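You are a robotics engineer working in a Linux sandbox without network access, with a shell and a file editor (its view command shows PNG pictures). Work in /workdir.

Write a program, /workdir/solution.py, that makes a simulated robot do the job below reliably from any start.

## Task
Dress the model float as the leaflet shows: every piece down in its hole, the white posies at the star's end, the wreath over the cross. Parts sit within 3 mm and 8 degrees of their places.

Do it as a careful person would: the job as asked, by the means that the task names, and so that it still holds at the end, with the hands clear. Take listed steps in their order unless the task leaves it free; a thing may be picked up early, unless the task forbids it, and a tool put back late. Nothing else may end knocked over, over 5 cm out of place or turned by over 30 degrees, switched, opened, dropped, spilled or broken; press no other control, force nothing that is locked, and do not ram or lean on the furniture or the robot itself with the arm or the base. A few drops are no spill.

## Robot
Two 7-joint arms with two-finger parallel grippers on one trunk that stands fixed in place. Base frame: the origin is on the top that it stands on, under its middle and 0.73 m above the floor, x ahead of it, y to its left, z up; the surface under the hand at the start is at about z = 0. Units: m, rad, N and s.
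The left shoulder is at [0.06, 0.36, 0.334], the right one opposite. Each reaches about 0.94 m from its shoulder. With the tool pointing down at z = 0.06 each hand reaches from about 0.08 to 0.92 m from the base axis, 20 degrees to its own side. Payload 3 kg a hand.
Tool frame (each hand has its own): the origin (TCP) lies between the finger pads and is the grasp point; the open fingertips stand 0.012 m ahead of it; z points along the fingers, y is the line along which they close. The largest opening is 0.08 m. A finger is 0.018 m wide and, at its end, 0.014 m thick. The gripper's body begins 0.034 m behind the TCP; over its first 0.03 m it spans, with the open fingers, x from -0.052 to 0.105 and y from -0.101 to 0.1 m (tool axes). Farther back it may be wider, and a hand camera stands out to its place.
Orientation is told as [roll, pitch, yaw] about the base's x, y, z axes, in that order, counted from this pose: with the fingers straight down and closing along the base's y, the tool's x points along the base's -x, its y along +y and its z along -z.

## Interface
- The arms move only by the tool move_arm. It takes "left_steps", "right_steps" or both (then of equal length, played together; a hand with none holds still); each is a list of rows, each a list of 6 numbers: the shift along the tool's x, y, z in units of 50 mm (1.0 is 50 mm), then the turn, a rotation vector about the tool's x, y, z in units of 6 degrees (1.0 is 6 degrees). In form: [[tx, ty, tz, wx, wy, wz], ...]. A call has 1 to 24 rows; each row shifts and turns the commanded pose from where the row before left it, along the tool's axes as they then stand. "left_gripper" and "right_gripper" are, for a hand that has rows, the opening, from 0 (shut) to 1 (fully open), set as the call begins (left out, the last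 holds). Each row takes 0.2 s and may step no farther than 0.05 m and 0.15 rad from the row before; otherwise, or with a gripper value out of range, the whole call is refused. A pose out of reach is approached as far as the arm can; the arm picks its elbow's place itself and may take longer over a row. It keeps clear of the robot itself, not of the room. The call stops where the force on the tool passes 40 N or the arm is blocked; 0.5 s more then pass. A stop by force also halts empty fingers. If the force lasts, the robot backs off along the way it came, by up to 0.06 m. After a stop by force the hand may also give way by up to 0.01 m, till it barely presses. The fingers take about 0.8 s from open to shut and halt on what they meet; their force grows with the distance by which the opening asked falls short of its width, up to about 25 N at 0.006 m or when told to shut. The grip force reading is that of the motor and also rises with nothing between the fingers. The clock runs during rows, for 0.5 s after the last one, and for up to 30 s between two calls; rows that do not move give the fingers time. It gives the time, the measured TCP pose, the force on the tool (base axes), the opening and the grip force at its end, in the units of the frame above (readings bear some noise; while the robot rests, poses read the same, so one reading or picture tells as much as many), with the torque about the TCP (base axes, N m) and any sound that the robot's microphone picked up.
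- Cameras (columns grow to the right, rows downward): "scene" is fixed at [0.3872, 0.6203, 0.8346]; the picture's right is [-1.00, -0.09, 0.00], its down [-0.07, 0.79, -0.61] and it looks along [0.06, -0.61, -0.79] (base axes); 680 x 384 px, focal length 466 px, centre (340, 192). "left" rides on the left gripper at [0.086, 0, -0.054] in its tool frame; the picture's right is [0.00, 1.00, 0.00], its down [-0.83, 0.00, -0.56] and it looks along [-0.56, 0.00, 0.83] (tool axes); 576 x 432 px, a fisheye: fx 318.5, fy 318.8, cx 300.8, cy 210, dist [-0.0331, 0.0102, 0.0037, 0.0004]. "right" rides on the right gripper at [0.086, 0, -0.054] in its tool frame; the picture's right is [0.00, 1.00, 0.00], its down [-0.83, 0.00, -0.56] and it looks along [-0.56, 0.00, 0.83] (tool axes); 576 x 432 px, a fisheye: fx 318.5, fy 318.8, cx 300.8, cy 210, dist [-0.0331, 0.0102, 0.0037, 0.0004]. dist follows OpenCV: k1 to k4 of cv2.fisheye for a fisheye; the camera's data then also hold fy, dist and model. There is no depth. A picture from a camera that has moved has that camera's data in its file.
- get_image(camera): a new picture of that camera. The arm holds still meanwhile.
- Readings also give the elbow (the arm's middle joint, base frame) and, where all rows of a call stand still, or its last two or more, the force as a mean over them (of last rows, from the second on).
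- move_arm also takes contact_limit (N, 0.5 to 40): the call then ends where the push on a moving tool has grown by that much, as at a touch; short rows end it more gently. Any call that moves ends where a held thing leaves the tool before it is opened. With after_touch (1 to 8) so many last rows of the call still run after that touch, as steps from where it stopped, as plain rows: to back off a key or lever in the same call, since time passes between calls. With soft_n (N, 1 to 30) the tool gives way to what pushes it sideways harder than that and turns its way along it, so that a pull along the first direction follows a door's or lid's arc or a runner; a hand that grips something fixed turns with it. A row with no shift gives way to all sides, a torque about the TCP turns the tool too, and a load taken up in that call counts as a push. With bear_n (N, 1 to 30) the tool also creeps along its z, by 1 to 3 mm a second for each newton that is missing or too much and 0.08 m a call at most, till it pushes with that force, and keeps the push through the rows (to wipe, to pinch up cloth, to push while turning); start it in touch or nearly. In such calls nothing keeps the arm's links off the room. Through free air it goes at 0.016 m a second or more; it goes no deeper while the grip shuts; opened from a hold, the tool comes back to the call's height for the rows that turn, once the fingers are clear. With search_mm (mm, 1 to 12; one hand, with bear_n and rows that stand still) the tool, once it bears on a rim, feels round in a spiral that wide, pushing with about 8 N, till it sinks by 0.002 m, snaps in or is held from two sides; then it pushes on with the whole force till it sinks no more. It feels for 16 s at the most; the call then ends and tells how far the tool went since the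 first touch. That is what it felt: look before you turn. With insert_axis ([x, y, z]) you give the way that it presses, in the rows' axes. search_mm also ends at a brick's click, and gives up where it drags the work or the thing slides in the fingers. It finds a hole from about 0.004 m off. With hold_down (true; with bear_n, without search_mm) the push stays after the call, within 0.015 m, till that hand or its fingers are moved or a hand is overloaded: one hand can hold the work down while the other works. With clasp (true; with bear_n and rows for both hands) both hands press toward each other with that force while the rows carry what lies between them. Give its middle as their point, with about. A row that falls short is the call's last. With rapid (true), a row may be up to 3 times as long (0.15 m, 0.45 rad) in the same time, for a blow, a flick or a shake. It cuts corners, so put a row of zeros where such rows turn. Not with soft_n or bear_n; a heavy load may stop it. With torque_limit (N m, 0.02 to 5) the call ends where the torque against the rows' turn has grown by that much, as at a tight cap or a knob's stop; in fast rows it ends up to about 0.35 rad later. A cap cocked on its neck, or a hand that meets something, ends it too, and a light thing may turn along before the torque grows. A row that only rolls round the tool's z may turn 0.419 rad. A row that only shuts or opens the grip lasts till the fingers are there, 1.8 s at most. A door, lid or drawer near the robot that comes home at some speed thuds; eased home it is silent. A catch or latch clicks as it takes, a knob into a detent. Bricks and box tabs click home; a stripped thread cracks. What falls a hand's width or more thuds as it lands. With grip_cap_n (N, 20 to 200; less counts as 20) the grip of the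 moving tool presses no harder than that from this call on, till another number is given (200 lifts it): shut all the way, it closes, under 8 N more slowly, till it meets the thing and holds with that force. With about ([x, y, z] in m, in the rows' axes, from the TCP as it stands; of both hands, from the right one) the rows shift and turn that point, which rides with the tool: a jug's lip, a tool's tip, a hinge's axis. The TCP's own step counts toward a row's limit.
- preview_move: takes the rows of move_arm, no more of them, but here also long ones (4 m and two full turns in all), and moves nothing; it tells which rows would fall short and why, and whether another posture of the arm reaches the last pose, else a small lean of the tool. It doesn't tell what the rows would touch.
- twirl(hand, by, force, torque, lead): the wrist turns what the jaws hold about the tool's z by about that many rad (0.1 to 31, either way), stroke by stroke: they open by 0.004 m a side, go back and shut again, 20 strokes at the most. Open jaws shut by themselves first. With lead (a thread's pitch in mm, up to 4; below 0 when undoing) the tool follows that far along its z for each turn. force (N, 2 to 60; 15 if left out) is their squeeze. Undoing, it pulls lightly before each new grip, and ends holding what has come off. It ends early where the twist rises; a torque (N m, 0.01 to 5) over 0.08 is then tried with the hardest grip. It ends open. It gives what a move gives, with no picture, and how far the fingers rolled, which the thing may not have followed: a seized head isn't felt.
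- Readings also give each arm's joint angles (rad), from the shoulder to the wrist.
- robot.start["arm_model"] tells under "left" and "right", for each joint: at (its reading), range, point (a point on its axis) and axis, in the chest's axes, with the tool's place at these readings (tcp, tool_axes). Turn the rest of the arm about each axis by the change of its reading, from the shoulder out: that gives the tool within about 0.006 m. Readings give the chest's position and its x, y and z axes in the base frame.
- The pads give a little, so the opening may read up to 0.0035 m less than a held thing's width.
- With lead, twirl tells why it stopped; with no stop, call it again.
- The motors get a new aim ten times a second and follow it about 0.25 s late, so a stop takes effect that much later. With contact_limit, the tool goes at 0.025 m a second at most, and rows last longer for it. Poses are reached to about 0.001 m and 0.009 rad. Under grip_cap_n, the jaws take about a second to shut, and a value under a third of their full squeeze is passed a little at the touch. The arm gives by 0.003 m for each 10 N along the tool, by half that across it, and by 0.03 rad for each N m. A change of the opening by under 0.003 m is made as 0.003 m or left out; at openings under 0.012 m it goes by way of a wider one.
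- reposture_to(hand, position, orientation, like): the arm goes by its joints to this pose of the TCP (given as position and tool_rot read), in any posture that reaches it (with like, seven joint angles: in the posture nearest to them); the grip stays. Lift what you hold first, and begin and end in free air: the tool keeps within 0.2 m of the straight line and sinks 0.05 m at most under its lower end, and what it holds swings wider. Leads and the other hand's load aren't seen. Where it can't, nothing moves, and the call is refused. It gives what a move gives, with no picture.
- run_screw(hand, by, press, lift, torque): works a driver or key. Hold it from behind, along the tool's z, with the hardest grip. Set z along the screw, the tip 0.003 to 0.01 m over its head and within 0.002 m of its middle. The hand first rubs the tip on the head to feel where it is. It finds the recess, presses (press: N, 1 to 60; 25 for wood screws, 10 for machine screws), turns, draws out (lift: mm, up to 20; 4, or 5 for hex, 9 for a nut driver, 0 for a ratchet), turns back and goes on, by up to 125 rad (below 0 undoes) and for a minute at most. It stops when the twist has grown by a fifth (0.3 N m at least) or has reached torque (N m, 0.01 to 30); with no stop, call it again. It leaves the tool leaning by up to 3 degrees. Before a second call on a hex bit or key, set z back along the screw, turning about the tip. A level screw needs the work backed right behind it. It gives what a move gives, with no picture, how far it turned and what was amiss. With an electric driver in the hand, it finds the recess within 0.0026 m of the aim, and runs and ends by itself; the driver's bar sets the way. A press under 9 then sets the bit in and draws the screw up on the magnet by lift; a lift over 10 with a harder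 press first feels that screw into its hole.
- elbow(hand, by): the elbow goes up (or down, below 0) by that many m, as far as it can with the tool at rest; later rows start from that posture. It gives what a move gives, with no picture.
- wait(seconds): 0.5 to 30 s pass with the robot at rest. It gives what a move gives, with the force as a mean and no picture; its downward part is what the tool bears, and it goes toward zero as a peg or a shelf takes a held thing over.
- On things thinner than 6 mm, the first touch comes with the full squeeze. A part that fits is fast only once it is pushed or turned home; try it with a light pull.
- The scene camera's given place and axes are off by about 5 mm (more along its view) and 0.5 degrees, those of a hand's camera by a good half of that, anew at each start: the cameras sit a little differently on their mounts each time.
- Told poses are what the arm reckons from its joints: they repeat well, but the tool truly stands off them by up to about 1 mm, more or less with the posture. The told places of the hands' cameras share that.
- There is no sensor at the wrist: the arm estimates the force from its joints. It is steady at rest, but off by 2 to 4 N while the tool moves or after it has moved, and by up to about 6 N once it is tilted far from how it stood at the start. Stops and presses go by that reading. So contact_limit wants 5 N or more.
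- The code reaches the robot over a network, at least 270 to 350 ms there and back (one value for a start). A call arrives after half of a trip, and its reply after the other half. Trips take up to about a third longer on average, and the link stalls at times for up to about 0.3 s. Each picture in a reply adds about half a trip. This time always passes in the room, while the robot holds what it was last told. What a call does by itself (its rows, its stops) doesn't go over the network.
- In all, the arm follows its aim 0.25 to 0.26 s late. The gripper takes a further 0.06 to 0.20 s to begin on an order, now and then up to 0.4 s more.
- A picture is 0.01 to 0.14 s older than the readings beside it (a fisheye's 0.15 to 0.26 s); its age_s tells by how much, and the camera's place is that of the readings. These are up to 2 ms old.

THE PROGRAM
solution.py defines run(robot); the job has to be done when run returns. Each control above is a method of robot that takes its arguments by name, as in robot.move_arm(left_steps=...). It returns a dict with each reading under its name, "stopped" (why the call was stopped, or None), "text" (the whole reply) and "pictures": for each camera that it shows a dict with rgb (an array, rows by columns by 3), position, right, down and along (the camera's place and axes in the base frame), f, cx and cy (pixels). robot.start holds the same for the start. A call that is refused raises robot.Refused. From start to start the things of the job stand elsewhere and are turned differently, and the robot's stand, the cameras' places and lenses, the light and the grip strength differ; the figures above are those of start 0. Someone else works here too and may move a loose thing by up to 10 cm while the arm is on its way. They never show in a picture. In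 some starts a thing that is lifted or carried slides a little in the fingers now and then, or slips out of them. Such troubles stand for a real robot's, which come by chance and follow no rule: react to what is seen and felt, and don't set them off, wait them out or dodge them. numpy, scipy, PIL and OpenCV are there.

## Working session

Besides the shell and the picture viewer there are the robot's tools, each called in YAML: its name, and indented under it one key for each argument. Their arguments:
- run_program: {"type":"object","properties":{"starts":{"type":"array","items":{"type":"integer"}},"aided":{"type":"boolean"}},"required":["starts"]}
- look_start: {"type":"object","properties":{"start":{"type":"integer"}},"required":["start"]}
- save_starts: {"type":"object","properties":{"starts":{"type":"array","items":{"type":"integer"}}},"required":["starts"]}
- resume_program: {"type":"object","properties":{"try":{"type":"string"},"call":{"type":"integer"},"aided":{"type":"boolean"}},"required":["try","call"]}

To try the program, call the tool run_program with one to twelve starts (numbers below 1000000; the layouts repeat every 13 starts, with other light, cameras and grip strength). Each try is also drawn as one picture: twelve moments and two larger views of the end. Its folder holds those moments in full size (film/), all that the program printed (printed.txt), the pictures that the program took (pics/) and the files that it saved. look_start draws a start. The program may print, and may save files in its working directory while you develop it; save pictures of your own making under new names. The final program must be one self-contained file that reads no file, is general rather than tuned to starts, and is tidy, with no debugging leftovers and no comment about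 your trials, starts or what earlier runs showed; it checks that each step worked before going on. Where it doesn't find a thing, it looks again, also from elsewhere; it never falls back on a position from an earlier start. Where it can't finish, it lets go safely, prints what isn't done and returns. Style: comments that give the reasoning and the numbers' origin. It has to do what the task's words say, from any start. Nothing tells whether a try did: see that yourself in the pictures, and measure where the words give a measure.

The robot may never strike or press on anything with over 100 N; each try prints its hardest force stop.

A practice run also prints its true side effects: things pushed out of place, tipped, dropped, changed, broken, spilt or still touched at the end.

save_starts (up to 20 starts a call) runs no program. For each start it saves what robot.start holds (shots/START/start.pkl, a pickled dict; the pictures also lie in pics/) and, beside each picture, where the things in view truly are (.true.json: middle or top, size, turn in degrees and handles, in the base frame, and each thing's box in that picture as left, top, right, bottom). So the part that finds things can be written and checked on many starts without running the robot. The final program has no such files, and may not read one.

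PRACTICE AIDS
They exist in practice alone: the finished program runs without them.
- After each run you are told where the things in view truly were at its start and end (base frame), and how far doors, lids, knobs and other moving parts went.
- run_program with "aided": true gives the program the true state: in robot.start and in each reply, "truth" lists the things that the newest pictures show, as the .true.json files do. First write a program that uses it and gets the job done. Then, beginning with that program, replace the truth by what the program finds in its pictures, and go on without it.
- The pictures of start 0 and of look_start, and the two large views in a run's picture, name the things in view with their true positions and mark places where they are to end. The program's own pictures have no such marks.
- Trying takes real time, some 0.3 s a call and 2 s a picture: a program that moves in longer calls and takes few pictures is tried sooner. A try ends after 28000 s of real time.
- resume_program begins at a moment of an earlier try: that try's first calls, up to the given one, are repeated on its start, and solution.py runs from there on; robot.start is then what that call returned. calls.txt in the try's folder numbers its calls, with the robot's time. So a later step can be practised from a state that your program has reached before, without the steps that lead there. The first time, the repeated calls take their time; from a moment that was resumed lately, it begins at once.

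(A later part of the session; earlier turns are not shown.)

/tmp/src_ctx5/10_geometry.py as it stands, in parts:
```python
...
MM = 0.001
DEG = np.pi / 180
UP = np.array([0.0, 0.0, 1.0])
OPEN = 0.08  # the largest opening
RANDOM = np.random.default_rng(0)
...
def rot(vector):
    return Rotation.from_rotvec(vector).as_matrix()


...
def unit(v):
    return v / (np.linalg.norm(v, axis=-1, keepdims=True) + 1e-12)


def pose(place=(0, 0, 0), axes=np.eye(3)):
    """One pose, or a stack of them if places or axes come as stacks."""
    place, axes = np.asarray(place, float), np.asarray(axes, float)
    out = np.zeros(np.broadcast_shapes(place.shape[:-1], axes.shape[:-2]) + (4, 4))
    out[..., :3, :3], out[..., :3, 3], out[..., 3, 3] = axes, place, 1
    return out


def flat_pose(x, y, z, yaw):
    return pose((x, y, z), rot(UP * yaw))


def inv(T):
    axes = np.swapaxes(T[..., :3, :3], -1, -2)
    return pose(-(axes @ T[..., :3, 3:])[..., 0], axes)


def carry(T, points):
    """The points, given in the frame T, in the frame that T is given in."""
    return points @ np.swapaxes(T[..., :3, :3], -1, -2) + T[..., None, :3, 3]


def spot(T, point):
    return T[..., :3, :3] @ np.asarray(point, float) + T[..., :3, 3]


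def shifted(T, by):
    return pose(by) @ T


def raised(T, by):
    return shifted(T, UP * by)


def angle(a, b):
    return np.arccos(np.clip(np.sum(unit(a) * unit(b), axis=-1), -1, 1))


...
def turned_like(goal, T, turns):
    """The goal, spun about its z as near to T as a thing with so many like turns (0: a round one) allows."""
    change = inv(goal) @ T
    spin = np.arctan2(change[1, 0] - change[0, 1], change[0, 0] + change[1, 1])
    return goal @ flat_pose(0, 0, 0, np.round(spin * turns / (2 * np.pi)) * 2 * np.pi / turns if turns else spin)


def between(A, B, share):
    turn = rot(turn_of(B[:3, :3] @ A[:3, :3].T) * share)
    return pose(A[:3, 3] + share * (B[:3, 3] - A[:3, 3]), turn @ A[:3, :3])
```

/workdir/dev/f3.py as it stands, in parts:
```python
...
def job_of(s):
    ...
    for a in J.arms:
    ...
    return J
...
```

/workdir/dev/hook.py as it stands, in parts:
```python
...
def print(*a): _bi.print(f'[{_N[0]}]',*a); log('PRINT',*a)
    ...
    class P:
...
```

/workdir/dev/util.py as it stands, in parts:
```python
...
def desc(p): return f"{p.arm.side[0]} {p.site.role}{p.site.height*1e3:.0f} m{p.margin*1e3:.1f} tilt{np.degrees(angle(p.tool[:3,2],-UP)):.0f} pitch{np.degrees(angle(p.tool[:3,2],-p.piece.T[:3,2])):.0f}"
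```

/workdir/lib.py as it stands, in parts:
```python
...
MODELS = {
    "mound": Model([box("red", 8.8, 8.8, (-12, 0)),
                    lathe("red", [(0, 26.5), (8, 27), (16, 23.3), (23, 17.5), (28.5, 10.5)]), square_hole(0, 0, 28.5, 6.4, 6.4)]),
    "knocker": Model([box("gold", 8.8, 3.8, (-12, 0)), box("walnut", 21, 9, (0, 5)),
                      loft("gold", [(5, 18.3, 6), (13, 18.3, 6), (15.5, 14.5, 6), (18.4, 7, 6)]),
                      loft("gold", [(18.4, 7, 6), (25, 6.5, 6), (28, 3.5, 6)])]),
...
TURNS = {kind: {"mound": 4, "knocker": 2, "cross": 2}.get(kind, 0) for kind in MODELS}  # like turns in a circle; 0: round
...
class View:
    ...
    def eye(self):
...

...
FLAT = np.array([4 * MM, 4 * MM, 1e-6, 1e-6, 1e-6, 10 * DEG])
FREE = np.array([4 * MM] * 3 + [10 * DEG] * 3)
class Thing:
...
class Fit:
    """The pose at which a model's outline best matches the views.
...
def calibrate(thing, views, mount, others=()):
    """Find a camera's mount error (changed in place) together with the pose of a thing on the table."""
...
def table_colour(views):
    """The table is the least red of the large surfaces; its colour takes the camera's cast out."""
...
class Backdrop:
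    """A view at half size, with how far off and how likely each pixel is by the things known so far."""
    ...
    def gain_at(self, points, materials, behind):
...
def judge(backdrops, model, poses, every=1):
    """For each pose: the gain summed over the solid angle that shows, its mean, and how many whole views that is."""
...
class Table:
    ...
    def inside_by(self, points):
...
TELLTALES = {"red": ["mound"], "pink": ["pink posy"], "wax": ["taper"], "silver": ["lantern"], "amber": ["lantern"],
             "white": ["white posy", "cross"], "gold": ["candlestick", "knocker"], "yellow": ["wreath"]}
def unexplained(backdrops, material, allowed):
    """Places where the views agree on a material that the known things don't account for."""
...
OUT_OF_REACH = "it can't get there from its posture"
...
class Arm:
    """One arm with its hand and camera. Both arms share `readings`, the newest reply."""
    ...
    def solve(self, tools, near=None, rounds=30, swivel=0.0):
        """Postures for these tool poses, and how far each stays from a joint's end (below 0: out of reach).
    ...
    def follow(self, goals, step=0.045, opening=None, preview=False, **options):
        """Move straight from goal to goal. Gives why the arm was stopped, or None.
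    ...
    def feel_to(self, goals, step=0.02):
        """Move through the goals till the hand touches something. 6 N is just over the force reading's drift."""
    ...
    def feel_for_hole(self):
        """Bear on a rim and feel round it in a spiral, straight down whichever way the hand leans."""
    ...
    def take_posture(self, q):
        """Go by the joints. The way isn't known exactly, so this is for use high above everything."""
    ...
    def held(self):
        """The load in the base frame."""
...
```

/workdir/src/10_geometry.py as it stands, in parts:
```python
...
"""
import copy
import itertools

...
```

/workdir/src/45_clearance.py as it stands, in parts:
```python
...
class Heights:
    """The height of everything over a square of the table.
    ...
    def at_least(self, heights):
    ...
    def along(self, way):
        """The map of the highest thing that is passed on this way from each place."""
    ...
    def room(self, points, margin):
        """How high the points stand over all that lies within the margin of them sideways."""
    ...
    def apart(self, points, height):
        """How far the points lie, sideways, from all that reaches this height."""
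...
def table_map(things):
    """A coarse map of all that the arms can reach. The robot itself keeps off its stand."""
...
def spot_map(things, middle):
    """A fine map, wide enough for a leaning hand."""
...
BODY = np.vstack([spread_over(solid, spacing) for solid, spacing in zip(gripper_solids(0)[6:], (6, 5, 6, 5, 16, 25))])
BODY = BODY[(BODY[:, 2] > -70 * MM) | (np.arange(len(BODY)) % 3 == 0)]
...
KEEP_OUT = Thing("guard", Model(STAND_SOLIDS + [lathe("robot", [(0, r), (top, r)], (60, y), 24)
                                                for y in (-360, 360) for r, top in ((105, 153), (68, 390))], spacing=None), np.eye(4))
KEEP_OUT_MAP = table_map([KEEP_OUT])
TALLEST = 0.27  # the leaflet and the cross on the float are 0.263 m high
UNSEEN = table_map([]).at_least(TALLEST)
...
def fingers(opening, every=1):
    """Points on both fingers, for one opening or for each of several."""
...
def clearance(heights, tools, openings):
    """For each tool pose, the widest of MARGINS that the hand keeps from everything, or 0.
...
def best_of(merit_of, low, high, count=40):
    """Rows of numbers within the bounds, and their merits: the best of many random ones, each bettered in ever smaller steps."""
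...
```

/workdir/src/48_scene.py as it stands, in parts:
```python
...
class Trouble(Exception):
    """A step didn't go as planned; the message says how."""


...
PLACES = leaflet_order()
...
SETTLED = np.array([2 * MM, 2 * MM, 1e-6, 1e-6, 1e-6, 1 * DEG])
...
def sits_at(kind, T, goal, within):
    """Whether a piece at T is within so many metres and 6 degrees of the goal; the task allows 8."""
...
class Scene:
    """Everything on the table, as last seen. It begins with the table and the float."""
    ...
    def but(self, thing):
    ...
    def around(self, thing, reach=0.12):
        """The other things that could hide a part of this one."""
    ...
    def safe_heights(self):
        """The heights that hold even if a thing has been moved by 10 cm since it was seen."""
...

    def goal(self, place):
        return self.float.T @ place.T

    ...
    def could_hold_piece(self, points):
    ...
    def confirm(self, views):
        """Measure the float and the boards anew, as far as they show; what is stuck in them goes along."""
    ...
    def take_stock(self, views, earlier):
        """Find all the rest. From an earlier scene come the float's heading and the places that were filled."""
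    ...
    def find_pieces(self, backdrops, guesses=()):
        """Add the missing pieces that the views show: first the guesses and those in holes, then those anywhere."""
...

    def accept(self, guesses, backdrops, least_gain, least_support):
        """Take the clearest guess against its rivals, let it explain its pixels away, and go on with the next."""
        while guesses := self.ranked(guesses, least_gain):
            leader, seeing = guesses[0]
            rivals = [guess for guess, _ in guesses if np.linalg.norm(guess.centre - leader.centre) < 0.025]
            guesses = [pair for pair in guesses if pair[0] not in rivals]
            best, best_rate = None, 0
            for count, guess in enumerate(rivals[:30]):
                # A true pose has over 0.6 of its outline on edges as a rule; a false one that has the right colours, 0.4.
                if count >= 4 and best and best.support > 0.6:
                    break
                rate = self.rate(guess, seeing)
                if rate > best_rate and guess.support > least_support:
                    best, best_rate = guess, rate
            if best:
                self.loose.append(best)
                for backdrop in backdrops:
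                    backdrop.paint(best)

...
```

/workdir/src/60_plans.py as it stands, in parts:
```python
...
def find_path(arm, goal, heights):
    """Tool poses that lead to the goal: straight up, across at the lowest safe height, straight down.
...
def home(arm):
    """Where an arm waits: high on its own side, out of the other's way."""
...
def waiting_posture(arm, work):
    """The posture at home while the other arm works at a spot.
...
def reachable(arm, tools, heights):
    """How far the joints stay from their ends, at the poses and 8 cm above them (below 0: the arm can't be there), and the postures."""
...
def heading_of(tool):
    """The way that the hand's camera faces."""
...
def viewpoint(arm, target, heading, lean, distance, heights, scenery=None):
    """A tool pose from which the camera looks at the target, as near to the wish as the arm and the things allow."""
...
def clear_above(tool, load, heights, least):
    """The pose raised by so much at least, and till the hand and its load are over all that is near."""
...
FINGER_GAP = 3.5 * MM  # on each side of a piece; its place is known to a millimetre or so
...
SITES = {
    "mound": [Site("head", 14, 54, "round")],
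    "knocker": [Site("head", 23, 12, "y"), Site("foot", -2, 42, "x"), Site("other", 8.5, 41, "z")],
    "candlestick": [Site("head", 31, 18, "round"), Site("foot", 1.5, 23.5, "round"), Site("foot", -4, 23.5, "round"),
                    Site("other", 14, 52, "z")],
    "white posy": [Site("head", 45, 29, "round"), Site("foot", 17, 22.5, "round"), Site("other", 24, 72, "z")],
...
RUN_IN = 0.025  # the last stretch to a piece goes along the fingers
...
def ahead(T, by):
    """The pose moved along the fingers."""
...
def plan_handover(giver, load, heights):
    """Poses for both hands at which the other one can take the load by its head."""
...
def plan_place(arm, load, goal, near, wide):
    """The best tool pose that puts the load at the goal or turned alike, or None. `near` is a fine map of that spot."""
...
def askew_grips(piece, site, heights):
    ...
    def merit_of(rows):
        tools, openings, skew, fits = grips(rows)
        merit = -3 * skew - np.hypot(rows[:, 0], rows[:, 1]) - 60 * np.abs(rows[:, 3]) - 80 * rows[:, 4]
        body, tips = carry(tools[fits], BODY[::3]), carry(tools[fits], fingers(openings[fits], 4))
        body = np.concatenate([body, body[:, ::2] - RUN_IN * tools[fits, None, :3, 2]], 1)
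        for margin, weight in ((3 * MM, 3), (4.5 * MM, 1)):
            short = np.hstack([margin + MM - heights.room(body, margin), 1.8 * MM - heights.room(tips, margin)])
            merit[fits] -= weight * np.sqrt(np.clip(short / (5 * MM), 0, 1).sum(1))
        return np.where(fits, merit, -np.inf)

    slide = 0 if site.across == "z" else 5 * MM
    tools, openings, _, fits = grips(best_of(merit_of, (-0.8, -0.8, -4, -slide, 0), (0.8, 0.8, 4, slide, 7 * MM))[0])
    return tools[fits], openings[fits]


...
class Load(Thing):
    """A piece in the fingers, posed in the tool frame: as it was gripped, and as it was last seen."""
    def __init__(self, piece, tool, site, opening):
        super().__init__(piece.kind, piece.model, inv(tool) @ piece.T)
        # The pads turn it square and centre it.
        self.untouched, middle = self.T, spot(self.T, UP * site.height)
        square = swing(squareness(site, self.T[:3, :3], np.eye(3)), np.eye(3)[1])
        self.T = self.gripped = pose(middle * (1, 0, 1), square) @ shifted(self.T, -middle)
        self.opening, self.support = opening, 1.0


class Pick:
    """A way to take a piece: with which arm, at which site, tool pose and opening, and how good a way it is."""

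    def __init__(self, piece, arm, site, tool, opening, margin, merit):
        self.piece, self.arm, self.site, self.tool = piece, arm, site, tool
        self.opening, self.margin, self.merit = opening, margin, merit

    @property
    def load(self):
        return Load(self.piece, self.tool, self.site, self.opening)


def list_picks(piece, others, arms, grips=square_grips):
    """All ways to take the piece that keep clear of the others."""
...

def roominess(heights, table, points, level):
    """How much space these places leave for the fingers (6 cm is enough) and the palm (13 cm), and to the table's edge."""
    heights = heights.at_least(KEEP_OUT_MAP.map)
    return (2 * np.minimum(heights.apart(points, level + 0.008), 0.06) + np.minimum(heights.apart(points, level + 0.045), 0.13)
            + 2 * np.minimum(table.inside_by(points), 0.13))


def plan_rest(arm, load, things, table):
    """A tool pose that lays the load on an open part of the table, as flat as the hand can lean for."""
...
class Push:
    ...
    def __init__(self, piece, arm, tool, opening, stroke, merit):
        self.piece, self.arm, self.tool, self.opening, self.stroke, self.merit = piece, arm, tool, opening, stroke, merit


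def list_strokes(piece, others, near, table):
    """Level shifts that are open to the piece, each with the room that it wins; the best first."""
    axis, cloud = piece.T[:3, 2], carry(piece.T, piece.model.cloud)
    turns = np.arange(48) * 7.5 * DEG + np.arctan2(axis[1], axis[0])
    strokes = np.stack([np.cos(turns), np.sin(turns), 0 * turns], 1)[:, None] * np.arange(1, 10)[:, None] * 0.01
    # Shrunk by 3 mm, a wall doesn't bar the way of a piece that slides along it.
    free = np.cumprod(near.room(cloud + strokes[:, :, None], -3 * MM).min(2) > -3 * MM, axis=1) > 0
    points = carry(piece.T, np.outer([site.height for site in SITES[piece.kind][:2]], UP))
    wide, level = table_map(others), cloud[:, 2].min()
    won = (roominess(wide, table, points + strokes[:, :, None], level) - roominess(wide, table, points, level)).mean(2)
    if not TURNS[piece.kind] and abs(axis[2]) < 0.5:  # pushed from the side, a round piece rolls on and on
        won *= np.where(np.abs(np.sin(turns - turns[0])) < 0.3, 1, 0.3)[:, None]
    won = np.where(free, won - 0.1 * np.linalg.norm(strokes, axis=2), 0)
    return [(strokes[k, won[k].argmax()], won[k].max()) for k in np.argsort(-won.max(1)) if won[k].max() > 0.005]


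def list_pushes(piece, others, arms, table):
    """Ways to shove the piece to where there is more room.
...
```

```bash
cd /workdir && export OMP_NUM_THREADS=1 OPENBLAS_NUM_THREADS=1 && python - <<'E'
from dev.sub import *
f='src/60_plans.py'
sub(f,'''            + 2 * np.minimum(table.inside_by(points), 0.13))''','''            + 3 * np.minimum(table.inside_by(points), 0.07) + 0.3 * np.minimum(table.inside_by(points), 0.2))''')
sub(f,'''    free = np.cumprod(near.room(cloud + strokes[:, :, None], -3 * MM).min(2) > -3 * MM, axis=1) > 0
''','''    sunk = min(near.room(cloud, -3 * MM).min(), 0) - 3 * MM
    free = np.cumprod(near.room(cloud + strokes[:, :, None], -3 * MM).min(2) > sunk, axis=1) > 0
''')
sub(f,'if won[k].max() > 0.005]','if won[k].max() > 0.025]')
sub(f,'''    slide = 0 if site.across == "z" else 5 * MM
    tools, openings, _, fits = grips(best_of(merit_of, (-0.8, -0.8, -4, -slide, 0), (0.8, 0.8, 4, slide, 7 * MM))[0])''','''    # The fingertips have to pass a round piece's axis by 3 mm, or they squeeze it out.
    slide, shallow = 0 if site.across == "z" else 5 * MM, (12 if site.across in "xy" else 9) * MM
    tools, openings, _, fits = grips(best_of(merit_of, (-0.8, -0.8, -4, -slide, 0), (0.8, 0.8, 4, slide, shallow))[0])''')
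sub(f,'''            short = np.hstack([margin + MM - heights.room(body, margin), 1.8 * MM''','''            short = np.hstack([margin + MM - heights.room(body, margin), 1.8 * MM''')
sub(f,'''def roominess(''','''def in_the_way(pick, pieces):
    """Those of the pieces that the hand would meet."""
    tools = np.array([pick.tool, ahead(pick.tool, -RUN_IN)])
    hand = carry(tools, np.vstack([BODY, fingers(pick.opening)])).reshape(-1, 3)
    return [piece for piece in pieces if np.linalg.norm((piece.centre - pick.piece.centre)[:2]) < 0.2
            and Heights([piece], piece.centre, 0.09, 2 * MM).room(hand, 4 * MM).min() < MM]


def roominess(''')
sub('src/45_clearance.py','((105, 153), (68, 390))','((104, 153), (68, 390))')
f='src/48_scene.py'
sub(f,'''    """A step didn't go as planned; the message says how."""
''','''    """A step didn't go as planned; the message says how. Things may not be where they were seen."""


class Hitch(Trouble):
    """A trouble that left everything where it was."""
''')
sub(f,'''            if best:
                self.loose.append(best)''','''            if best:
                if best.kind == "wreath" and best.T[2, 2] < 0:  # both its faces are alike
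                    best.T = best.T @ pose(2 * best.model.centre, rot((np.pi, 0, 0)))
                self.loose.append(best)''')
sub(f,'''    def accept(self''','''    def hiding_places(self, backdrops):
        """Where a missing piece is likeliest: where its colours show unexplained, then where the table showed least."""
        places = [seed for material, kinds in TELLTALES.items() if any(self.missing(kind) > 0 for kind in kinds)
                  for seed in unexplained(backdrops, material, self.could_hold_piece)]
        cells = np.mgrid[-0.1:0.95:0.02, -0.7:0.7:0.02, 0:1].reshape(3, -1).T
        cells[:, 2] = 0.012 - table_map(self.fixtures).room(cells, 0)
        cells = cells[self.could_hold_piece(cells) & (cells[:, 2] < 0.15) & (self.table.inside_by(cells) > 0.03)]
        seen = sum(b.gain_at(cells, 0, 0)[1] for b in backdrops) + RANDOM.uniform(0, 2, len(cells))
        # Pieces that fall come to rest near the float and the boards as a rule.
        seen += 10 * table_map([self.float, *self.boards]).apart(cells, 0.01)
        places = places[:3] + list(cells[np.argsort(seen)])
        kept = []
        while places and len(kept) < 6:
            kept.append(places[0])
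            places = [place for place in places if np.linalg.norm(place - kept[-1]) > 0.12]
        return kept

    def accept(self''')
E
cat > src/70_job.py <<'E'


# ---------------------------------------------------------------- the job

# The sweep over the table: the spot that a camera looks at, its heading (degrees) and its lean (rad).
# Each part of the table shows in three pictures or more, and the headings differ enough to calibrate by.
SWEEP = {"right": [(0.66, -0.3, 45, 0), (0.7, -0.15, 0, 0.15), (0.55, -0.38, -45, 0),
                   (0.43, 0, -60, 0.1), (0.43, 0, 45, 0), (0.43, 0.02, 110, 0.3)],
         "left": [(0.3, 0.3, 0, 0.1), (0.45, 0.02, 45, 0), (0.43, 0, -45, 0),
                  (0.4, 0.02, -120, 0.2), (0.15, 0.17, -135, 0.25), (0.2, 0.2, -45, 0)]}
# How far a piece may be from where it was gripped (tool axes), and how far from a guess once it has slid.
FIRM = np.array([1 * MM, 1.5 * MM, 1 * MM, 2 * DEG, 1.5 * DEG, 5 * DEG])
SLID = np.array([4 * MM, 1.5 * MM, 4 * MM, 3 * DEG, 8 * DEG, 8 * DEG])
PATIENCE = 10  # setbacks in a row before a step is put off
ROUNDS = 2     # times that the steps are gone through


class Job:
    def __init__(self, robot):
        readings = dict(robot.start)
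        self.arms = left, right = [Arm(robot, side, readings) for side in ("left", "right")]
        left.other, right.other = right, left
        self.scene = None
        self.setbacks = {place.step: 0 for place in PLACES}
        self.tried = []  # the tool poses that the present step has come down to since its last success

    # ------------------------------------------------------------ moving and looking

    def go(self, arm, goal, heights, opening=None):
        """Take the tool to the goal; where rows can't, by way of a change of posture high over everything."""
        path, stopped = find_path(arm, goal, heights), OUT_OF_REACH
        if path and opening is not None and opening > arm.width + 5 * MM and path[0][2, 3] > arm.tool[2, 3] + 0.01:
            arm.follow([path.pop(0)])  # the fingers open only once they are up
        if path:
            stopped = arm.follow(path, opening=opening, preview=True)
        if stopped == OUT_OF_REACH:
            over_all = UNSEEN.at_least(TALLEST + 0.04)
            spare, q = reachable(arm, goal[None], heights)
            q, spare = arm.solve(clear_above(goal, arm.load, over_all, 0)[None], q, 6)
            if spare[0] > 0:
                arm.follow([clear_above(arm.tool, arm.load, over_all, 0)])
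                if arm.tool[2, 3] > TALLEST:
                    arm.take_posture(q[0])
                    stopped = arm.follow([goal], opening=opening, preview=True)
        if stopped:
            raise (Hitch if stopped == OUT_OF_REACH else Trouble)(f"the {arm.side} hand didn't get to its aim: {stopped}")

    def park(self, arm, heights, work):
        """Take the arm out of the way of the other one's work."""
        posture = waiting_posture(arm, work)
        if np.abs(posture - arm.joints).max() > 0.3:
            if not (arm.tool[2, 3] > 0.35 and arm.tool[1, 3] * arm.sign > 0.5):
                self.go(arm, home(arm), heights)
            if np.abs(posture - arm.joints).max() > 0.3:
                arm.take_posture(posture)

    def look(self, arm, expected=None):
        """A picture, in which the load is measured first: it may have slid."""
        view = arm.look()
        if arm.load:
            self.find_load(arm, view, expected)
        view.robot_parts += [holder.held for holder in self.arms if holder.load]
        return view

    def look_at(self, arm, target, heading, lean=0.45, distance=0.2, heights=None):
        """Take the camera over a target; unless told otherwise, so high that a thing that was moved isn't hit."""
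        scenery = None if heights is UNSEEN else self.scene.heights()
        heights, target = heights or self.scene.safe_heights(), np.asarray(target)
        self.park(arm.other, heights, target)
        self.go(arm, viewpoint(arm, target, heading, lean, distance, heights, scenery), heights,
                opening=None if arm.load else OPEN)
        return self.look(arm)

    def find_load(self, arm, view, expected):
        load, tool = arm.load, arm.tool
        if arm.width < 4 * MM:  # the thinnest part of any piece is an 8 mm pin
            arm.load = None
            raise Trouble(f"the {load.kind} has slipped out of the fingers")
        others = self.scene.around(arm.held, 0)
        best = Fit(load.model, tool @ load.gripped, [view], FIRM, tool, others, spreads=(5, 2.5, 1.5))
        if best.support < 0.55:
            # It slides between the pads and turns about the line that they close along.
            slides = RANDOM.normal(size=(1500, 6)) * (7 * MM, 0, 11 * MM, 0, 12 * DEG, 0)
            poses = tool @ pose(slides[:, :3], rot(slides[:, 3:])) @ load.gripped
            backdrop = [Backdrop(view, self.scene.table, self.scene.things)]
            guesses = list(poses[np.argsort(-judge(backdrop, load.model, poses, every=2)[0])[:6]])
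            guesses += [tool @ between(load.gripped, load.untouched, share) for share in (0, 0.5, 1)]
            guesses += [] if expected is None else [expected]
            slid = max((Fit(load.model, T, [view], SLID, tool, others, spreads=(6, 4, 2.5, 1.5)) for T in guesses),
                       key=lambda fit: fit.support)
            if slid.support > best.support + 0.12:
                best, load.gripped = slid, inv(tool) @ slid.T
        load.T, load.support = inv(tool) @ best.T, best.support

    # ------------------------------------------------------------ taking stock

    def survey(self):
        """Look over the whole table from above all that can stand on it, then nearer by for what is still missing."""
        sweeps = {arm: [] for arm in self.arms}
        for arm in self.arms:
            if arm.width < 4 * MM:
                arm.load = None
        for arm in self.arms:
            shift = RANDOM.uniform(-25, 25) if self.scene else 0  # a second sweep shouldn't miss what the first did
            for x, y, heading, lean in SWEEP[arm.side]:
                with contextlib.suppress(Hitch):
                    sweeps[arm].append(self.look_at(arm, (x, y, 0), (heading + shift) * DEG, lean, 0.39, UNSEEN))
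        views = [view for arm in self.arms for view in sweeps[arm]]
        untuned = [arm for arm in self.arms[::-1] if not arm.calibrated]
        for arm in untuned:
            arm.mount[:], arm.white[:] = np.eye(4), table_colour(sweeps[arm])
        scene = Scene(views, self.arms)
        for arm in untuned:
            calibrate(scene.float, sweeps[arm], arm.mount)
        backdrops = scene.take_stock(views, self.scene)
        self.scene = scene
        for arm in untuned:
            self.tune(arm, sweeps[arm])
        for place in scene.hiding_places(backdrops) if scene.lacks() else []:
            if scene.lacks():
                with contextlib.suppress(Hitch):
                    self.search(place)

    def tune(self, arm, far_views):
        """Near views of the float tell a camera's shift on its mount from its turn; far ones alone can't."""
        scene, facing_in = self.scene, -arm.sign * 45 * DEG
        views = [self.look_at(arm, spot(scene.float.T, (0, 0, 0.09)), facing_in + turn * DEG, lean, 0.19, scene.heights())
                 for turn, lean in ((-90, 0.5), (0, 0.3), (90, 0.5))]
        calibrate(scene.float, far_views + views, arm.mount, scene.but(scene.float))
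        for view in views:
            scene.confirm([view])
        arm.calibrated = True

    def search(self, place, guesses=()):
        """Look at a place from three sides for missing pieces, with the arm that is half stretched there."""
        scene = self.scene
        arm = min(self.arms, key=lambda arm: abs(np.linalg.norm((place - arm.points[0])[:2]) - 0.45) + bool(arm.load))
        out = place - arm.points[0]
        views = [self.look_at(arm, place, np.arctan2(out[1], out[0]) + turn * DEG, 0.35, 0.26) for turn in (-80, 0, 80)]
        scene.confirm(views)
        scene.find_pieces([Backdrop(view, scene.table, scene.things) for view in views], guesses)

    def find_again(self, piece):
        """Find a piece that was let go of or pushed; it may have rolled on."""
        missing = self.scene.missing(piece.kind)
        self.search(piece.centre, [Thing(piece.kind, piece.model, piece.T, FREE)])
        if self.scene.missing(piece.kind) >= missing:
            raise Trouble(f"the {piece.kind} isn't where it was left")

    def measure(self, piece, views):
        """Find the piece and what stands near it as this hand's camera sees them."""
        scene = self.scene
        scene.confirm(views[-1:])
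        for other in scene.loose:
            if other is not piece and np.linalg.norm(other.centre - piece.centre) < 0.16:
                fit = Fit(other.model, other.T, views, other.slack / 2, others=scene.around(other))
                if fit.count > 25 and fit.support > 0.55 and (other.slack is FLAT or len(views) > 2):
                    other.T = fit.T
        fit = scene.fit(piece, views[-1:] if piece.slack is FLAT else views, spreads=(6, 4, 2, 1.5))
        if fit.support < 0.35:
            raise Trouble(f"the {piece.kind} isn't where it was")

    def inspect(self):
        """Look at the float from its four sides, and strike out the pieces that don't show in their places."""
        scene, views = self.scene, []
        for arm in self.arms:
            for turn in (0, 90):
                views.append(self.look_at(arm, spot(scene.float.T, (0, 0, 0.12)), -arm.sign * (45 + turn) * DEG, 0.6, 0.3))
        scene.confirm(views)
        for place, piece in list(scene.seated.items()):
            fit = Fit(piece.model, piece.T, views, FREE / 2, others=scene.around(piece), spreads=(4, 2, 1.5))
            if fit.count > 30 and (fit.support < 0.35 or not sits_at(piece.kind, fit.T, piece.T, 3 * MM)):
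                del scene.seated[place]
        if len(scene.seated) < len(PLACES):
            raise Trouble("not every piece shows in its place")

    # ------------------------------------------------------------ taking a piece

    def best_first(self, moves):
        """Picks or pushes by their merit; those like one that led nowhere come later."""
        def merit(move):
            return move.merit - sum(0.5 + 2 * (angle(T[:3, 0], move.tool[:3, 0]) < 15 * DEG) for T in self.tried
                                    if np.linalg.norm((T - move.tool)[:3, 3]) < 0.02)
        return sorted(moves, key=merit, reverse=True)

    def choose_pick(self, pieces, places, arms):
        """The best way to take one of the pieces that leads on to one of the places; else one to lay it down by."""
        scene, spare, seen = self.scene, [], set()
        for grips in (square_grips, askew_grips):
            picks = self.best_first([pick for piece in pieces for pick in list_picks(piece, scene.but(piece), arms, grips)])
            for pick in picks if places else []:
                load = pick.load
                like = (pick.arm, pick.site, *np.round(load.T[:3, 2], 1), round(load.T[2, 3] / (3 * MM)),
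                        *np.round(load.T[:3, 0] * bool(TURNS[load.kind]), 1))
                if like not in seen and len(seen) < 40:
                    seen.add(like)
                    if (pick.site.role == "head" and self.choose_place(pick.arm, load, places)
                            or pick.site.role == "foot" and plan_handover(pick.arm, load, scene.safe_heights())):
                        return pick
            spare += picks
            if any(pick.margin > 3 * MM for pick in spare):
                break
        for pick in spare:  # only a hand that stands across the piece by 40 degrees can lean far enough to lay it flat
            pick.merit += 4 * min(angle(pick.tool[:3, 2], -pick.piece.T[:3, 2]), 45 * DEG)
        return next(iter(self.best_first(spare)), None)

    def choose_push(self, piece, arms):
        if piece.T[2, 2] > 0.99 and piece.T[2, 3] > 0.015:  # it stands in a hole
            return None
        return next(iter(self.best_first(list_pushes(piece, self.scene.but(piece), arms, self.scene.table))), None)

    def choose_clearing(self, piece):
        """A pick or a push that takes a neighbour out of the hand's way to the piece."""
        scene = self.scene
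        fixed, neighbours = [*scene.fixtures, *scene.seated.values()], [other for other in scene.loose if other is not piece]
        picks = [pick for grips in (square_grips, askew_grips) for pick in list_picks(piece, fixed, self.arms, grips)]
        crowds = sorted((in_the_way(pick, neighbours) for pick in self.best_first(picks)[:60]), key=len)
        for other in dict.fromkeys(other for crowd in crowds for other in crowd):
            if move := self.choose_pick([other], [], self.arms) or self.choose_push(other, self.arms):
                return move
        return None

    def hover(self, move, choose):
        """Measure a piece from near by, choose the move anew and bring the hand over its start. Gives that move, or None."""
        arm, piece, scene = move.arm, move.piece, self.scene
        # One view places a piece that rests on a known level; a leaning one needs views from several sides.
        views = [self.look_at(arm, piece.centre, heading_of(move.tool) + turn * DEG)
                 for turn in ((0,) if piece.slack is FLAT else (-70, 70, 0))]
        self.measure(piece, views)
        for _ in range(3):
            if not (move := choose()):
                raise Hitch(f"seen from near by, the {piece.kind} can't be got at")
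            self.tried.append(move.tool)
            self.go(arm, clear_above(move.start, None, scene.heights(), 0.03), scene.heights(), move.opening)
            before, point = piece.T, spot(inv(piece.T), move.tool[:3, 3])
            views.append(self.look(arm))
            self.measure(piece, views)
            shift = spot(piece.T - before, point)
            if np.linalg.norm(shift) < 2 * MM:
                break
            self.tried.pop()
        move.tool = shifted(move.tool, shift)
        return move

    def take(self, pick, places):
        arm, piece = pick.arm, pick.piece
        pick = self.hover(pick, lambda: self.choose_pick([piece], places, [arm]))
        if not arm.feel_to([pick.start, pick.tool]):
            arm.follow([ahead(arm.tool, -0.01)])
            raise Trouble(f"the hand met something on its way to the {piece.kind}")
        self.close_on(arm, piece, pick.site, pick.opening)
        self.scene.loose.remove(piece)
        arm.follow([raised(arm.tool, 0.03)], step=0.006)
        self.look(arm)

    def close_on(self, arm, piece, site, opening):
        arm.grip(0)
        # The pads give by up to 3.5 mm; a piece that is gripped askew may turn square only once it is lifted.
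        if not site.width - 6 * MM < arm.width < max(site.width + 5 * MM, opening - 4 * MM):
            arm.grip(opening)
            arm.follow([ahead(arm.tool, -RUN_IN)])
            raise Trouble(f"the fingers didn't close on the {piece.kind} as they should")
        arm.load = Load(piece, arm.tool, site, opening)

    def push(self, push):
        arm, piece = push.arm, push.piece
        push = self.hover(push, lambda: self.choose_push(piece, [arm]))
        if not arm.feel_to([push.tool]):
            arm.follow([raised(arm.tool, 0.02)])
            raise Trouble(f"the hand met something on its way down to the {piece.kind}")
        arm.feel_to([shifted(push.tool, push.stroke)])
        piece.T = shifted(piece.T, (arm.tool - push.tool)[:3, 3] * (1, 1, 0))
        back = shifted(arm.tool, -4 * MM * unit(push.stroke))
        arm.follow([back, raised(back, 0.03)], step=0.006)
        self.scene.loose.remove(piece)
        self.find_again(piece)

    def lay_down(self, arm):
        scene, load = self.scene, arm.load
        tool = plan_rest(arm, load, scene.things, scene.table)
        scene.confirm([self.look_at(arm, spot(tool @ load.T, load.model.centre), heading_of(tool))])
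        tool = plan_rest(arm, load, scene.things, scene.table)  # it may have slid on the way
        self.go(arm, clear_above(tool, load, scene.heights(), 0.02), scene.heights())
        arm.feel_to([tool])
        piece, arm.load = arm.held, None
        arm.grip(max(load.opening, arm.width + 2 * FINGER_GAP))
        arm.follow([raised(arm.tool, 0.04)], step=0.006)
        self.find_again(piece)

    def hand_over(self, giver, give, take):
        """The other hand takes the piece by its head, from where its own camera sees it."""
        taker, load, site, heights = giver.other, giver.load, SITES[giver.load.kind][0], self.scene.safe_heights()
        planned, grip = load.T, inv(give @ load.T) @ take
        self.park(taker, heights, give[:3, 3])
        self.go(giver, give, heights)
        self.look(giver)
        if not sits_at(load.kind, load.T, planned, 2.5 * MM):
            return  # it has slid, so the meeting is planned anew
        piece, views = giver.held, []
        self.go(taker, ahead(piece.T @ grip, -0.09), heights, site.opening)
        try:
            for back in (0.035, 0):
                views.append(taker.look())
                fit = Fit(piece.model, giver.held.T, views, np.array([2.5 * MM] * 3 + [2 * DEG] * 3), spreads=(6, 4, 2, 1.5))
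                if fit.support < 0.35:
                    raise Hitch(f"the {load.kind} isn't where the {giver.side} hand should hold it")
                piece.T = fit.T if TURNS[load.kind] else turned_like(fit.T, piece.T, 0)
                if not taker.feel_to([ahead(piece.T @ grip, -back)]):
                    raise Hitch("the hands met")
            self.close_on(taker, piece, site, site.opening)
        except Trouble:
            taker.follow([ahead(take, -0.1)], step=0.02)
            self.look(giver)
            raise
        giver.load = None
        giver.grip(load.opening + 4 * MM)
        giver.follow([ahead(giver.tool, -0.08)], step=0.02)
        self.park(giver, heights, take[:3, 3])
        self.look(taker)

    # ------------------------------------------------------------ putting it in

    def choose_place(self, arm, load, places):
        """The first of the places that the load can be put into, and the tool's pose for that."""
        scene = self.scene
        for place in places:
            if place.kind == load.kind:
                goal = scene.goal(place)
                tool = plan_place(arm, load, goal, spot_map(scene.things, goal[:3, 3]), scene.heights())
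                if tool is not None:
                    return place, tool
        return None

    def measure_goal(self, place, view):
        """Where the piece is to end as this camera sees it; what carries it stands a little loose in its own hole."""
        scene = self.scene
        scene.confirm([view])
        if not place.on:
            return scene.goal(place)
        carrier = scene.seated[place.on]
        play = np.array([MM, MM, 1e-6, 1 * DEG, 1 * DEG, 3 * DEG])
        fit = Fit(carrier.model, carrier.T, [view], play, carrier.T, scene.around(carrier), spreads=(4, 2, 1.5))
        return (fit.T if fit.support > 0.4 else carrier.T) @ inv(place.on.T) @ place.T

    def seat(self, arm, place, tool):
        scene, load = self.scene, arm.load
        scene.confirm([self.look_at(arm, scene.goal(place)[:3, 3], heading_of(tool))])
        if not (choice := self.choose_place(arm, load, [place])):
            return
        goal, tool = scene.goal(place), choice[1]
        near = spot_map(scene.things, goal[:3, 3])
        depth = -near.room(carry(goal, load.model.cloud), MM).min()  # how far it has to go in
        # A square peg that didn't go in is tried turned a little, one way and then the other.
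        twist = flat_pose(0, 0, 0, bool(TURNS[load.kind]) * (0, 0, 3, -3, 6, -6)[load.misses % 6] * DEG)
        self.go(arm, clear_above(tool, load, scene.heights(), depth + 0.02), scene.heights())
        for lift in (depth + 4 * MM, -2 * MM):
            goal = turned_like(self.measure_goal(place, self.look(arm)), arm.held.T, TURNS[load.kind])
            tool = goal @ twist @ inv(load.T)
            if not clearance(near, tool[None], load.opening)[0]:
                return  # it has slid, so the way in is planned anew
            arm.feel_to([raised(tool, max(depth + 4 * MM, arm.tool[2, 3] - tool[2, 3])), raised(tool, lift)], step=0.02 if lift > 0 else 0.004)
        if arm.tool[2, 3] - tool[2, 3] > 3 * MM:
            arm.feel_for_hole()
        self.look(arm, expected=goal)
        if not sits_at(load.kind, arm.held.T @ inv(twist), goal, 3.5 * MM):
            arm.follow([raised(arm.tool, depth + 0.02)], step=0.006)
            load.misses += 1
            raise Hitch(f"the {load.kind} doesn't go into its place")
        arm.load = None
        arm.grip(load.opening)
        arm.follow([raised(arm.tool, 0.05)], step=0.0125)
        view = self.look(arm)
        piece = Thing(load.kind, load.model, goal, SETTLED * (1, 1, 1, 1, 1, 4))
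        fit = scene.fit(piece, [view], spreads=(4, 2, 1.5))
        if fit.support < 0.35 or not sits_at(load.kind, piece.T, goal, 2.5 * MM):
            raise Trouble(f"the {load.kind} didn't stay in its place")
        scene.seat(place)

    # ------------------------------------------------------------ the whole

    def due(self):
        """The open places of the first step that has any, but for steps that are put off; after a setback, another one first."""
        places = [place for place in PLACES if place not in self.scene.seated and self.setbacks[place.step] < PATIENCE
                  and (not place.on or place.on in self.scene.seated)]
        places = [place for place in places if place.step == places[0].step]
        turn = self.setbacks[places[0].step] // 3 % len(places) if places else 0
        return places[turn:] + places[:turn]

    def advance(self, places):
        """Do the next thing toward filling one of the places."""
        scene = self.scene
        if arm := next((arm for arm in self.arms if arm.load), None):
            wanted = arm.load.support > 0.4 and arm.load.misses < 6 and any(place.kind == arm.load.kind for place in places)
            if wanted and (choice := self.choose_place(arm, arm.load, places)):
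                self.seat(arm, *choice)
            elif wanted and (meetings := plan_handover(arm, arm.load, scene.safe_heights())):
                self.hand_over(arm, *meetings[RANDOM.integers(len(meetings)) if self.setbacks[places[0].step] else 0])
            else:
                self.lay_down(arm)
            return
        pieces = [piece for piece in scene.loose if any(piece.kind == place.kind for place in places)]
        if not pieces:
            raise Trouble(f"no {places[0].kind} is to be seen")
        move = self.choose_pick(pieces, places, self.arms)
        for piece in pieces:
            move = move or self.choose_push(piece, self.arms) or self.choose_clearing(piece)
        if isinstance(move, Pick):
            self.take(move, places if move.piece in pieces else [])
        elif move:
            self.push(move)
        else:
            self.search(pieces[0].centre)
            raise Hitch(f"the {pieces[0].kind} can't be got at")

    def dress(self):
        """Go through the steps once. After a trouble, or every fourth hitch, the table is surveyed anew."""
        sure, step, done, moves = False, 1, 0, 0
        while self.setbacks[step] < PATIENCE or sure:
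            try:
                if not sure:
                    self.survey()
                    sure = True
                if len(self.scene.seated) > done:
                    self.setbacks[step], self.tried, moves = 0, [], 0
                done = len(self.scene.seated)
                if not (places := self.due()):
                    return self.inspect() if done == len(PLACES) else None
                step, moves = places[0].step, moves + 1
                if moves > 30:
                    moves = 0
                    self.setbacks[step] = PATIENCE
                self.advance(places)
            except Trouble as trouble:
                print(f"Setback: {trouble}.")
                self.setbacks[step] += 1
                sure = sure and isinstance(trouble, Hitch) and self.setbacks[step] % 4 > 0

    def run(self):
        for _ in range(ROUNDS):
            self.dress()
            if self.scene and len(self.scene.seated) == len(PLACES):
                break
            self.setbacks = dict.fromkeys(self.setbacks, PATIENCE // 2)
        for arm in self.arms:
            with contextlib.suppress(Trouble):
                if arm.load:
                    self.lay_down(arm)
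            with contextlib.suppress(Trouble):
                self.park(arm, UNSEEN, home(arm.other)[:3, 3])
        left_open = [place.kind for place in PLACES if not self.scene or place not in self.scene.seated]
        print("Not in place: " + ", ".join(left_open) + "." if left_open else "The float is dressed.")


def run(robot):
    Job(robot).run()
E
python - <<'E'
from dev.sub import *
sub('src/10_geometry.py','import copy\n','import contextlib\nimport copy\n')
sub('src/48_scene.py','''    def goal(self''','''    def lacks(self):
        return any(self.missing(kind) > 0 for kind in MODELS)

    def goal(self''')
f='src/60_plans.py'
sub(f,"self.opening, self.support = opening, 1.0","self.opening, self.support, self.misses = opening, 1.0, 0")
sub(f,'''    @property
    def load(self):''','''    @property
    def start(self):
        return ahead(self.tool, -RUN_IN)

    @property
    def load(self):''')
sub(f,'''self.stroke, self.merit = piece, arm, tool, opening, stroke, merit
''','''self.stroke, self.merit = piece, arm, tool, opening, stroke, merit

    @property
    def start(self):
        return self.tool
''')
sub(f,"np.array([pick.tool, ahead(pick.tool, -RUN_IN)])","np.array([pick.tool, pick.start])")
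E
./build.sh; cat > dev/p1.py <<'E'
# planning-level run over the saved scenes: python -m dev.p1 starts
from dev.p7 import *
def simulate(s):
    J=job_of(s); S=J.scene; t0=time.process_time(); n=0
    while (places:=J.due()) and n<40:
        n+=1; pieces=[p for p in S.loose if any(p.kind==q.kind for q in places)]
        if not pieces: print(s,'missing',places[0].kind); S.seat(places[0]); continue
        easy=[p for p in pieces if p.T[2,2]>.99 and p.T[2,3]>.015]
        if easy and FAST: S.loose.remove(easy[0]); S.seat([q for q in places if q.kind==easy[0].kind][0]); continue
        k=J.choose_pick(pieces,places,J.arms)
        for p in pieces: k=k or J.choose_push(p,J.arms) or J.choose_clearing(p)
        p=k.piece if k else pieces[0]; t=f'{s} {p.kind} {(p.centre*1e3).round()} tilt {angle(p.T[:3,2],UP)/DEG:.0f}'
        if isinstance(k,Push): print(t,'PUSH',k.arm.side,(k.stroke*1e3).round(),'op%.0f z%.0f merit %.1f'%(k.opening*1e3,k.tool[2,3]*1e3,k.merit)); p.T=shifted(p.T,k.stroke); continue
        if k:
            L=k.load; ok=p in pieces and (J.choose_place(k.arm,L,places) and 'place' or plan_handover(k.arm,L,S.safe_heights()) and 'handover')
            if not ok:
                T=plan_rest(k.arm,L,S.but(p),S.table); P=T@L.T
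                R=min(p.model.rests[1:],key=lambda R:abs(R[2,2]-P[2,2])); R=flat_pose(0,0,0,np.arctan2(P[1,2],P[0,2])-np.arctan2(R[1,2],R[0,2]))@R
                p.T=shifted(R,spot(P,p.model.centre)*(1,1,0)); print(t,sk(k) if 0 else desc(k),'LAY at',(p.centre*1e3).round(),'tilt %.0f'%(angle(P[:3,2],UP)/DEG),flush=True); continue
            if ok!='place' or k.margin<.003 or p not in easy: print(t,sk(k),ok,flush=True)
        else: print(t,'NONE',flush=True)
        S.loose.remove(p); S.seat([q for q in places if q.kind==p.kind][0])
    print('   t',round(time.process_time()-t0))
FAST=1
if __name__=='__main__':
  for s in list(map(int,sys.argv[1:])) or STARTS: simulate(s)
E
(python -m dev.p1 0 1 2 3 4 5 6 > /tmp/a.txt 2>&1 & python -m dev.p1 7 8 22 10 11 12 > /tmp/b.txt 2>&1; wait); cat /tmp/a.txt /tmp/b.txt
```

```text
0 candlestick [ 778. -210.   26.] tilt 0 r head31 m9.0 tilt0 pitch0 sk0 op25 place
0 pink posy [ 662. -345.   12.] tilt 85 r foot17 m9.0 tilt20 pitch105 sk0 op30 handover
0 lantern [252. 102.  31.] tilt 91 r foot2 m4.5 tilt2 pitch90 sk0 op30 handover
   t 6
1 candlestick [ 738. -235.   26.] tilt 0 r head31 m9.0 tilt0 pitch0 sk0 op25 place
1 candlestick [119. 205.  26.] tilt 0 r head31 m6.0 tilt0 pitch0 sk0 op25 place
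1 candlestick [254.  38.  23.] tilt 20 r head31 m4.5 tilt34 pitch40 sk0 op25 place
1 candlestick [ 572. -385.   11.] tilt 94 r foot2 m9.0 tilt5 pitch90 sk0 op30 handover
1 pink posy [ 649. -330.   12.] tilt 85 r foot17 m9.0 tilt6 pitch90 sk0 op30 handover
1 white posy [ 685. -254.   12.] tilt 85 r other24 m4.5 tilt4 pitch83 LAY at [ 510. -460.   12.] tilt 87
1 white posy [ 510. -460.   12.] tilt 85 r head45 m9.0 tilt35 pitch50 sk0 op36 place
   t 20
2 knocker [690.  -5.   9.] tilt 97 r foot-2 m9.0 tilt7 pitch90 sk0 op49 handover
2 candlestick [ 736. -223.   26.] tilt 0 r head31 m9.0 tilt0 pitch0 sk0 op25 place
2 candlestick [ 765. -188.   26.] tilt 0 r head31 m9.0 tilt0 pitch0 sk0 op25 place
2 candlestick [151. 276.  11.] tilt 94 r foot2 m2.0 tilt20 pitch112 sk2 op31 handover
2 white posy [ 684. -295.   12.] tilt 85 r foot17 m9.0 tilt20 pitch105 sk0 op30 handover
2 pink posy [ 658. -346.   12.] tilt 85 r foot17 m9.0 tilt6 pitch90 sk0 op30 handover
2 lantern [113. 218.  13.] tilt 99 r foot23 m2.0 tilt16 pitch112 sk42 op65 handover
   t 23
3 knocker [750. -69.   9.] tilt 97 r foot-2 m9.0 tilt7 pitch90 sk0 op49 handover
3 candlestick [ 702. -276.   26.] tilt 0 r head31 m9.0 tilt0 pitch0 sk0 op25 place
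3 pink posy [ 743. -239.   12.] tilt 85 r foot17 m9.0 tilt6 pitch90 sk0 op30 handover
3 white posy [ 639. -334.   12.] tilt 85 r foot17 m6.0 tilt6 pitch90 sk0 op30 handover
3 lantern [211. 322.  12.] tilt 91 r foot23 m4.5 tilt7 pitch94 sk32 op50 handover
   t 13
4 candlestick [ 716. -261.   26.] tilt 0 r head31 m9.0 tilt0 pitch0 sk0 op25 place
4 candlestick [ 764. -197.   26.] tilt 0 r head31 m9.0 tilt0 pitch0 sk0 op25 place
4 candlestick [180. 259.  26.] tilt 0 r head31 m6.0 tilt10 pitch10 sk0 op25 place
4 pink posy [ 599. -369.   12.] tilt 85 r head45 m9.0 tilt35 pitch50 sk0 op36 place
4 white posy [ 663. -297.   12.] tilt 85 r foot17 m4.5 tilt20 pitch105 sk0 op30 handover
4 white posy [259. 386.  12.] tilt 85 r foot17 m9.0 tilt6 pitch90 sk0 op30 handover
4 lantern [ 453. -159.   46.] tilt 30 r head50 m3.0 tilt17 pitch44 sk1 op36 place
   t 22
5 knocker [547. -67.   9.] tilt 97 r foot-2 m2.0 tilt20 pitch117 sk5 op50 handover
5 candlestick [ 577. -382.   26.] tilt 0 r head31 m9.0 tilt0 pitch0 sk0 op25 place
5 white posy [ 656. -314.   12.] tilt 85 r head45 m9.0 tilt35 pitch50 sk0 op36 place
5 pink posy [ 787. -206.   12.] tilt 85 r foot17 m9.0 tilt6 pitch90 sk0 op30 handover
5 lantern [107. 228.  14.] tilt 100 r foot23 m4.5 tilt36 pitch135 sk0 op31 handover
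   t 12
6 knocker [575. -25.   9.] tilt 97 r foot-2 m3.0 tilt16 pitch113 sk5 op51 handover
6 candlestick [ 647. -328.   26.] tilt 0 r head31 m9.0 tilt0 pitch0 sk0 op25 place
6 pink posy [363. 316.  12.] tilt 85 r foot17 m9.0 tilt6 pitch90 sk0 op30 handover
6 pink posy [ 703. -238.   12.] tilt 85 r head45 m3.0 tilt37 pitch49 sk13 op35 place
6 white posy [299.  72.  27.] tilt 48 r head45 m2.0 tilt27 pitch112 LAY at [ 470. -500.   12.] tilt 85
6 white posy [ 470. -500.   12.] tilt 85 r head45 m9.0 tilt35 pitch50 sk0 op36 place
6 missing lantern
   t 24
7 candlestick [ 694. -247.   26.] tilt 0 r head31 m9.0 tilt0 pitch0 sk0 op25 place
7 candlestick [ 669. -312.   26.] tilt 0 r head31 m9.0 tilt0 pitch0 sk0 op25 place
7 candlestick [186. 272.  26.] tilt 0 r head31 m4.5 tilt9 pitch9 sk0 op26 place
7 white posy [ 730. -215.   12.] tilt 85 r other24 m9.0 tilt6 pitch91 LAY at [ 510. -480.   12.] tilt 87
7 white posy [ 510. -480.   12.] tilt 85 r foot17 m9.0 tilt20 pitch105 sk0 op30 handover
   t 14
8 knocker [555. -54.   9.] tilt 97 r foot-2 m2.0 tilt22 pitch119 sk4 op51 handover
8 mound [ 55. 168.  22.] tilt 34 PUSH right [-25. -16.   0.] op39 z31 merit 3.5
8 mound [ 30. 152.  22.] tilt 34 r head14 m9.0 tilt34 pitch0 sk0 op61 place
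8 candlestick [ 683. -257.   26.] tilt 0 r head31 m9.0 tilt0 pitch0 sk0 op25 place
8 candlestick [ 729. -236.   26.] tilt 0 r head31 m9.0 tilt0 pitch0 sk0 op25 place
8 white posy [ 748. -219.   12.] tilt 85 r head45 m9.0 tilt35 pitch50 sk0 op36 place
8 pink posy [ 652. -295.   20.] tilt 102 r foot17 m4.5 tilt15 pitch90 sk0 op30 handover
   t 27
22 candlestick [ 654. -308.   26.] tilt 0 r head31 m9.0 tilt0 pitch0 sk0 op25 place
22 candlestick [ 730. -255.   11.] tilt 94 r foot2 m9.0 tilt5 pitch90 sk0 op30 handover
22 lantern [120. 205.  12.] tilt 99 PUSH right [-77. -46.   0.] op51 z39 merit 2.7
22 candlestick [131. 263.  11.] tilt 94 r foot-4 m4.5 tilt21 pitch115 sk4 op32 handover
22 lantern [ 42. 159.  12.] tilt 99 r foot2 m9.0 tilt24 pitch75 sk0 op30 handover
   t 31
10 knocker [753. -60.   9.] tilt 97 r foot-2 m9.0 tilt7 pitch90 sk0 op49 handover
10 candlestick [ 557. -388.   26.] tilt 0 r head31 m9.0 tilt0 pitch0 sk0 op25 place
10 candlestick [ 757. -201.   26.] tilt 0 r head31 m9.0 tilt0 pitch0 sk0 op25 place
10 white posy [ 793. -168.   12.] tilt 85 r foot17 m6.0 tilt6 pitch90 sk0 op30 handover
10 pink posy [ 676. -269.   12.] tilt 85 r other24 m6.0 tilt6 pitch89 LAY at [ 470. -500.   12.] tilt 87
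10 pink posy [ 470. -500.   12.] tilt 85 r head45 m9.0 tilt35 pitch50 sk0 op36 place
10 lantern [ 460. -163.   51.] tilt 25 r head50 m2.0 tilt10 pitch30 sk0 op35 place
10 lantern [127. 221.  13.] tilt 92 PUSH right [-77. -47.   0.] op0 z30 merit 3.0
10 lantern [ 50. 174.  13.] tilt 92 r foot2 m6.0 tilt18 pitch75 sk0 op30 handover
   t 25
11 knocker [708. -35.   9.] tilt 97 r foot-2 m4.5 tilt11 pitch86 sk0 op49 handover
11 candlestick [ 609. -354.   26.] tilt 0 r head31 m9.0 tilt0 pitch0 sk0 op25 place
11 candlestick [ 650. -310.   26.] tilt 0 r head31 m9.0 tilt0 pitch0 sk0 op25 place
11 candlestick [145. 264.  11.] tilt 94 r foot2 m3.0 tilt20 pitch113 sk23 op30 handover
11 pink posy [339. 323.  12.] tilt 85 r foot17 m9.0 tilt6 pitch90 sk0 op30 handover
   t 18
12 knocker [743. -84.   9.] tilt 97 r foot-2 m4.5 tilt1 pitch97 sk26 op53 handover
12 candlestick [ 732. -248.   26.] tilt 0 r head31 m9.0 tilt0 pitch0 sk0 op25 place
12 candlestick [171. 293.  11.] tilt 94 r foot2 m4.5 tilt17 pitch110 sk2 op30 handover
12 candlestick [ 57. 184.  11.] tilt 94 r head31 m6.0 tilt0 pitch94 LAY at [ 450. -500.   11.] tilt 93
12 candlestick [ 450. -500.   11.] tilt 94 r foot2 m9.0 tilt12 pitch105 sk0 op30 handover
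12 white posy [ 659. -298.   12.] tilt 85 r head45 m9.0 tilt35 pitch50 sk0 op36 place
12 pink posy [ 651. -384.   12.] tilt 85 r head45 m9.0 tilt35 pitch50 sk0 op36 place
12 white posy [352. 314.  12.] tilt 85 r foot17 m6.0 tilt6 pitch90 sk0 op30 handover
12 lantern [121. 203.  13.] tilt 88 PUSH right [-78. -45.   0.] op48 z48 merit 2.8
12 lantern [ 43. 158.  13.] tilt 88 r foot23 m9.0 tilt13 pitch75 sk0 op31 handover
   t 39
```

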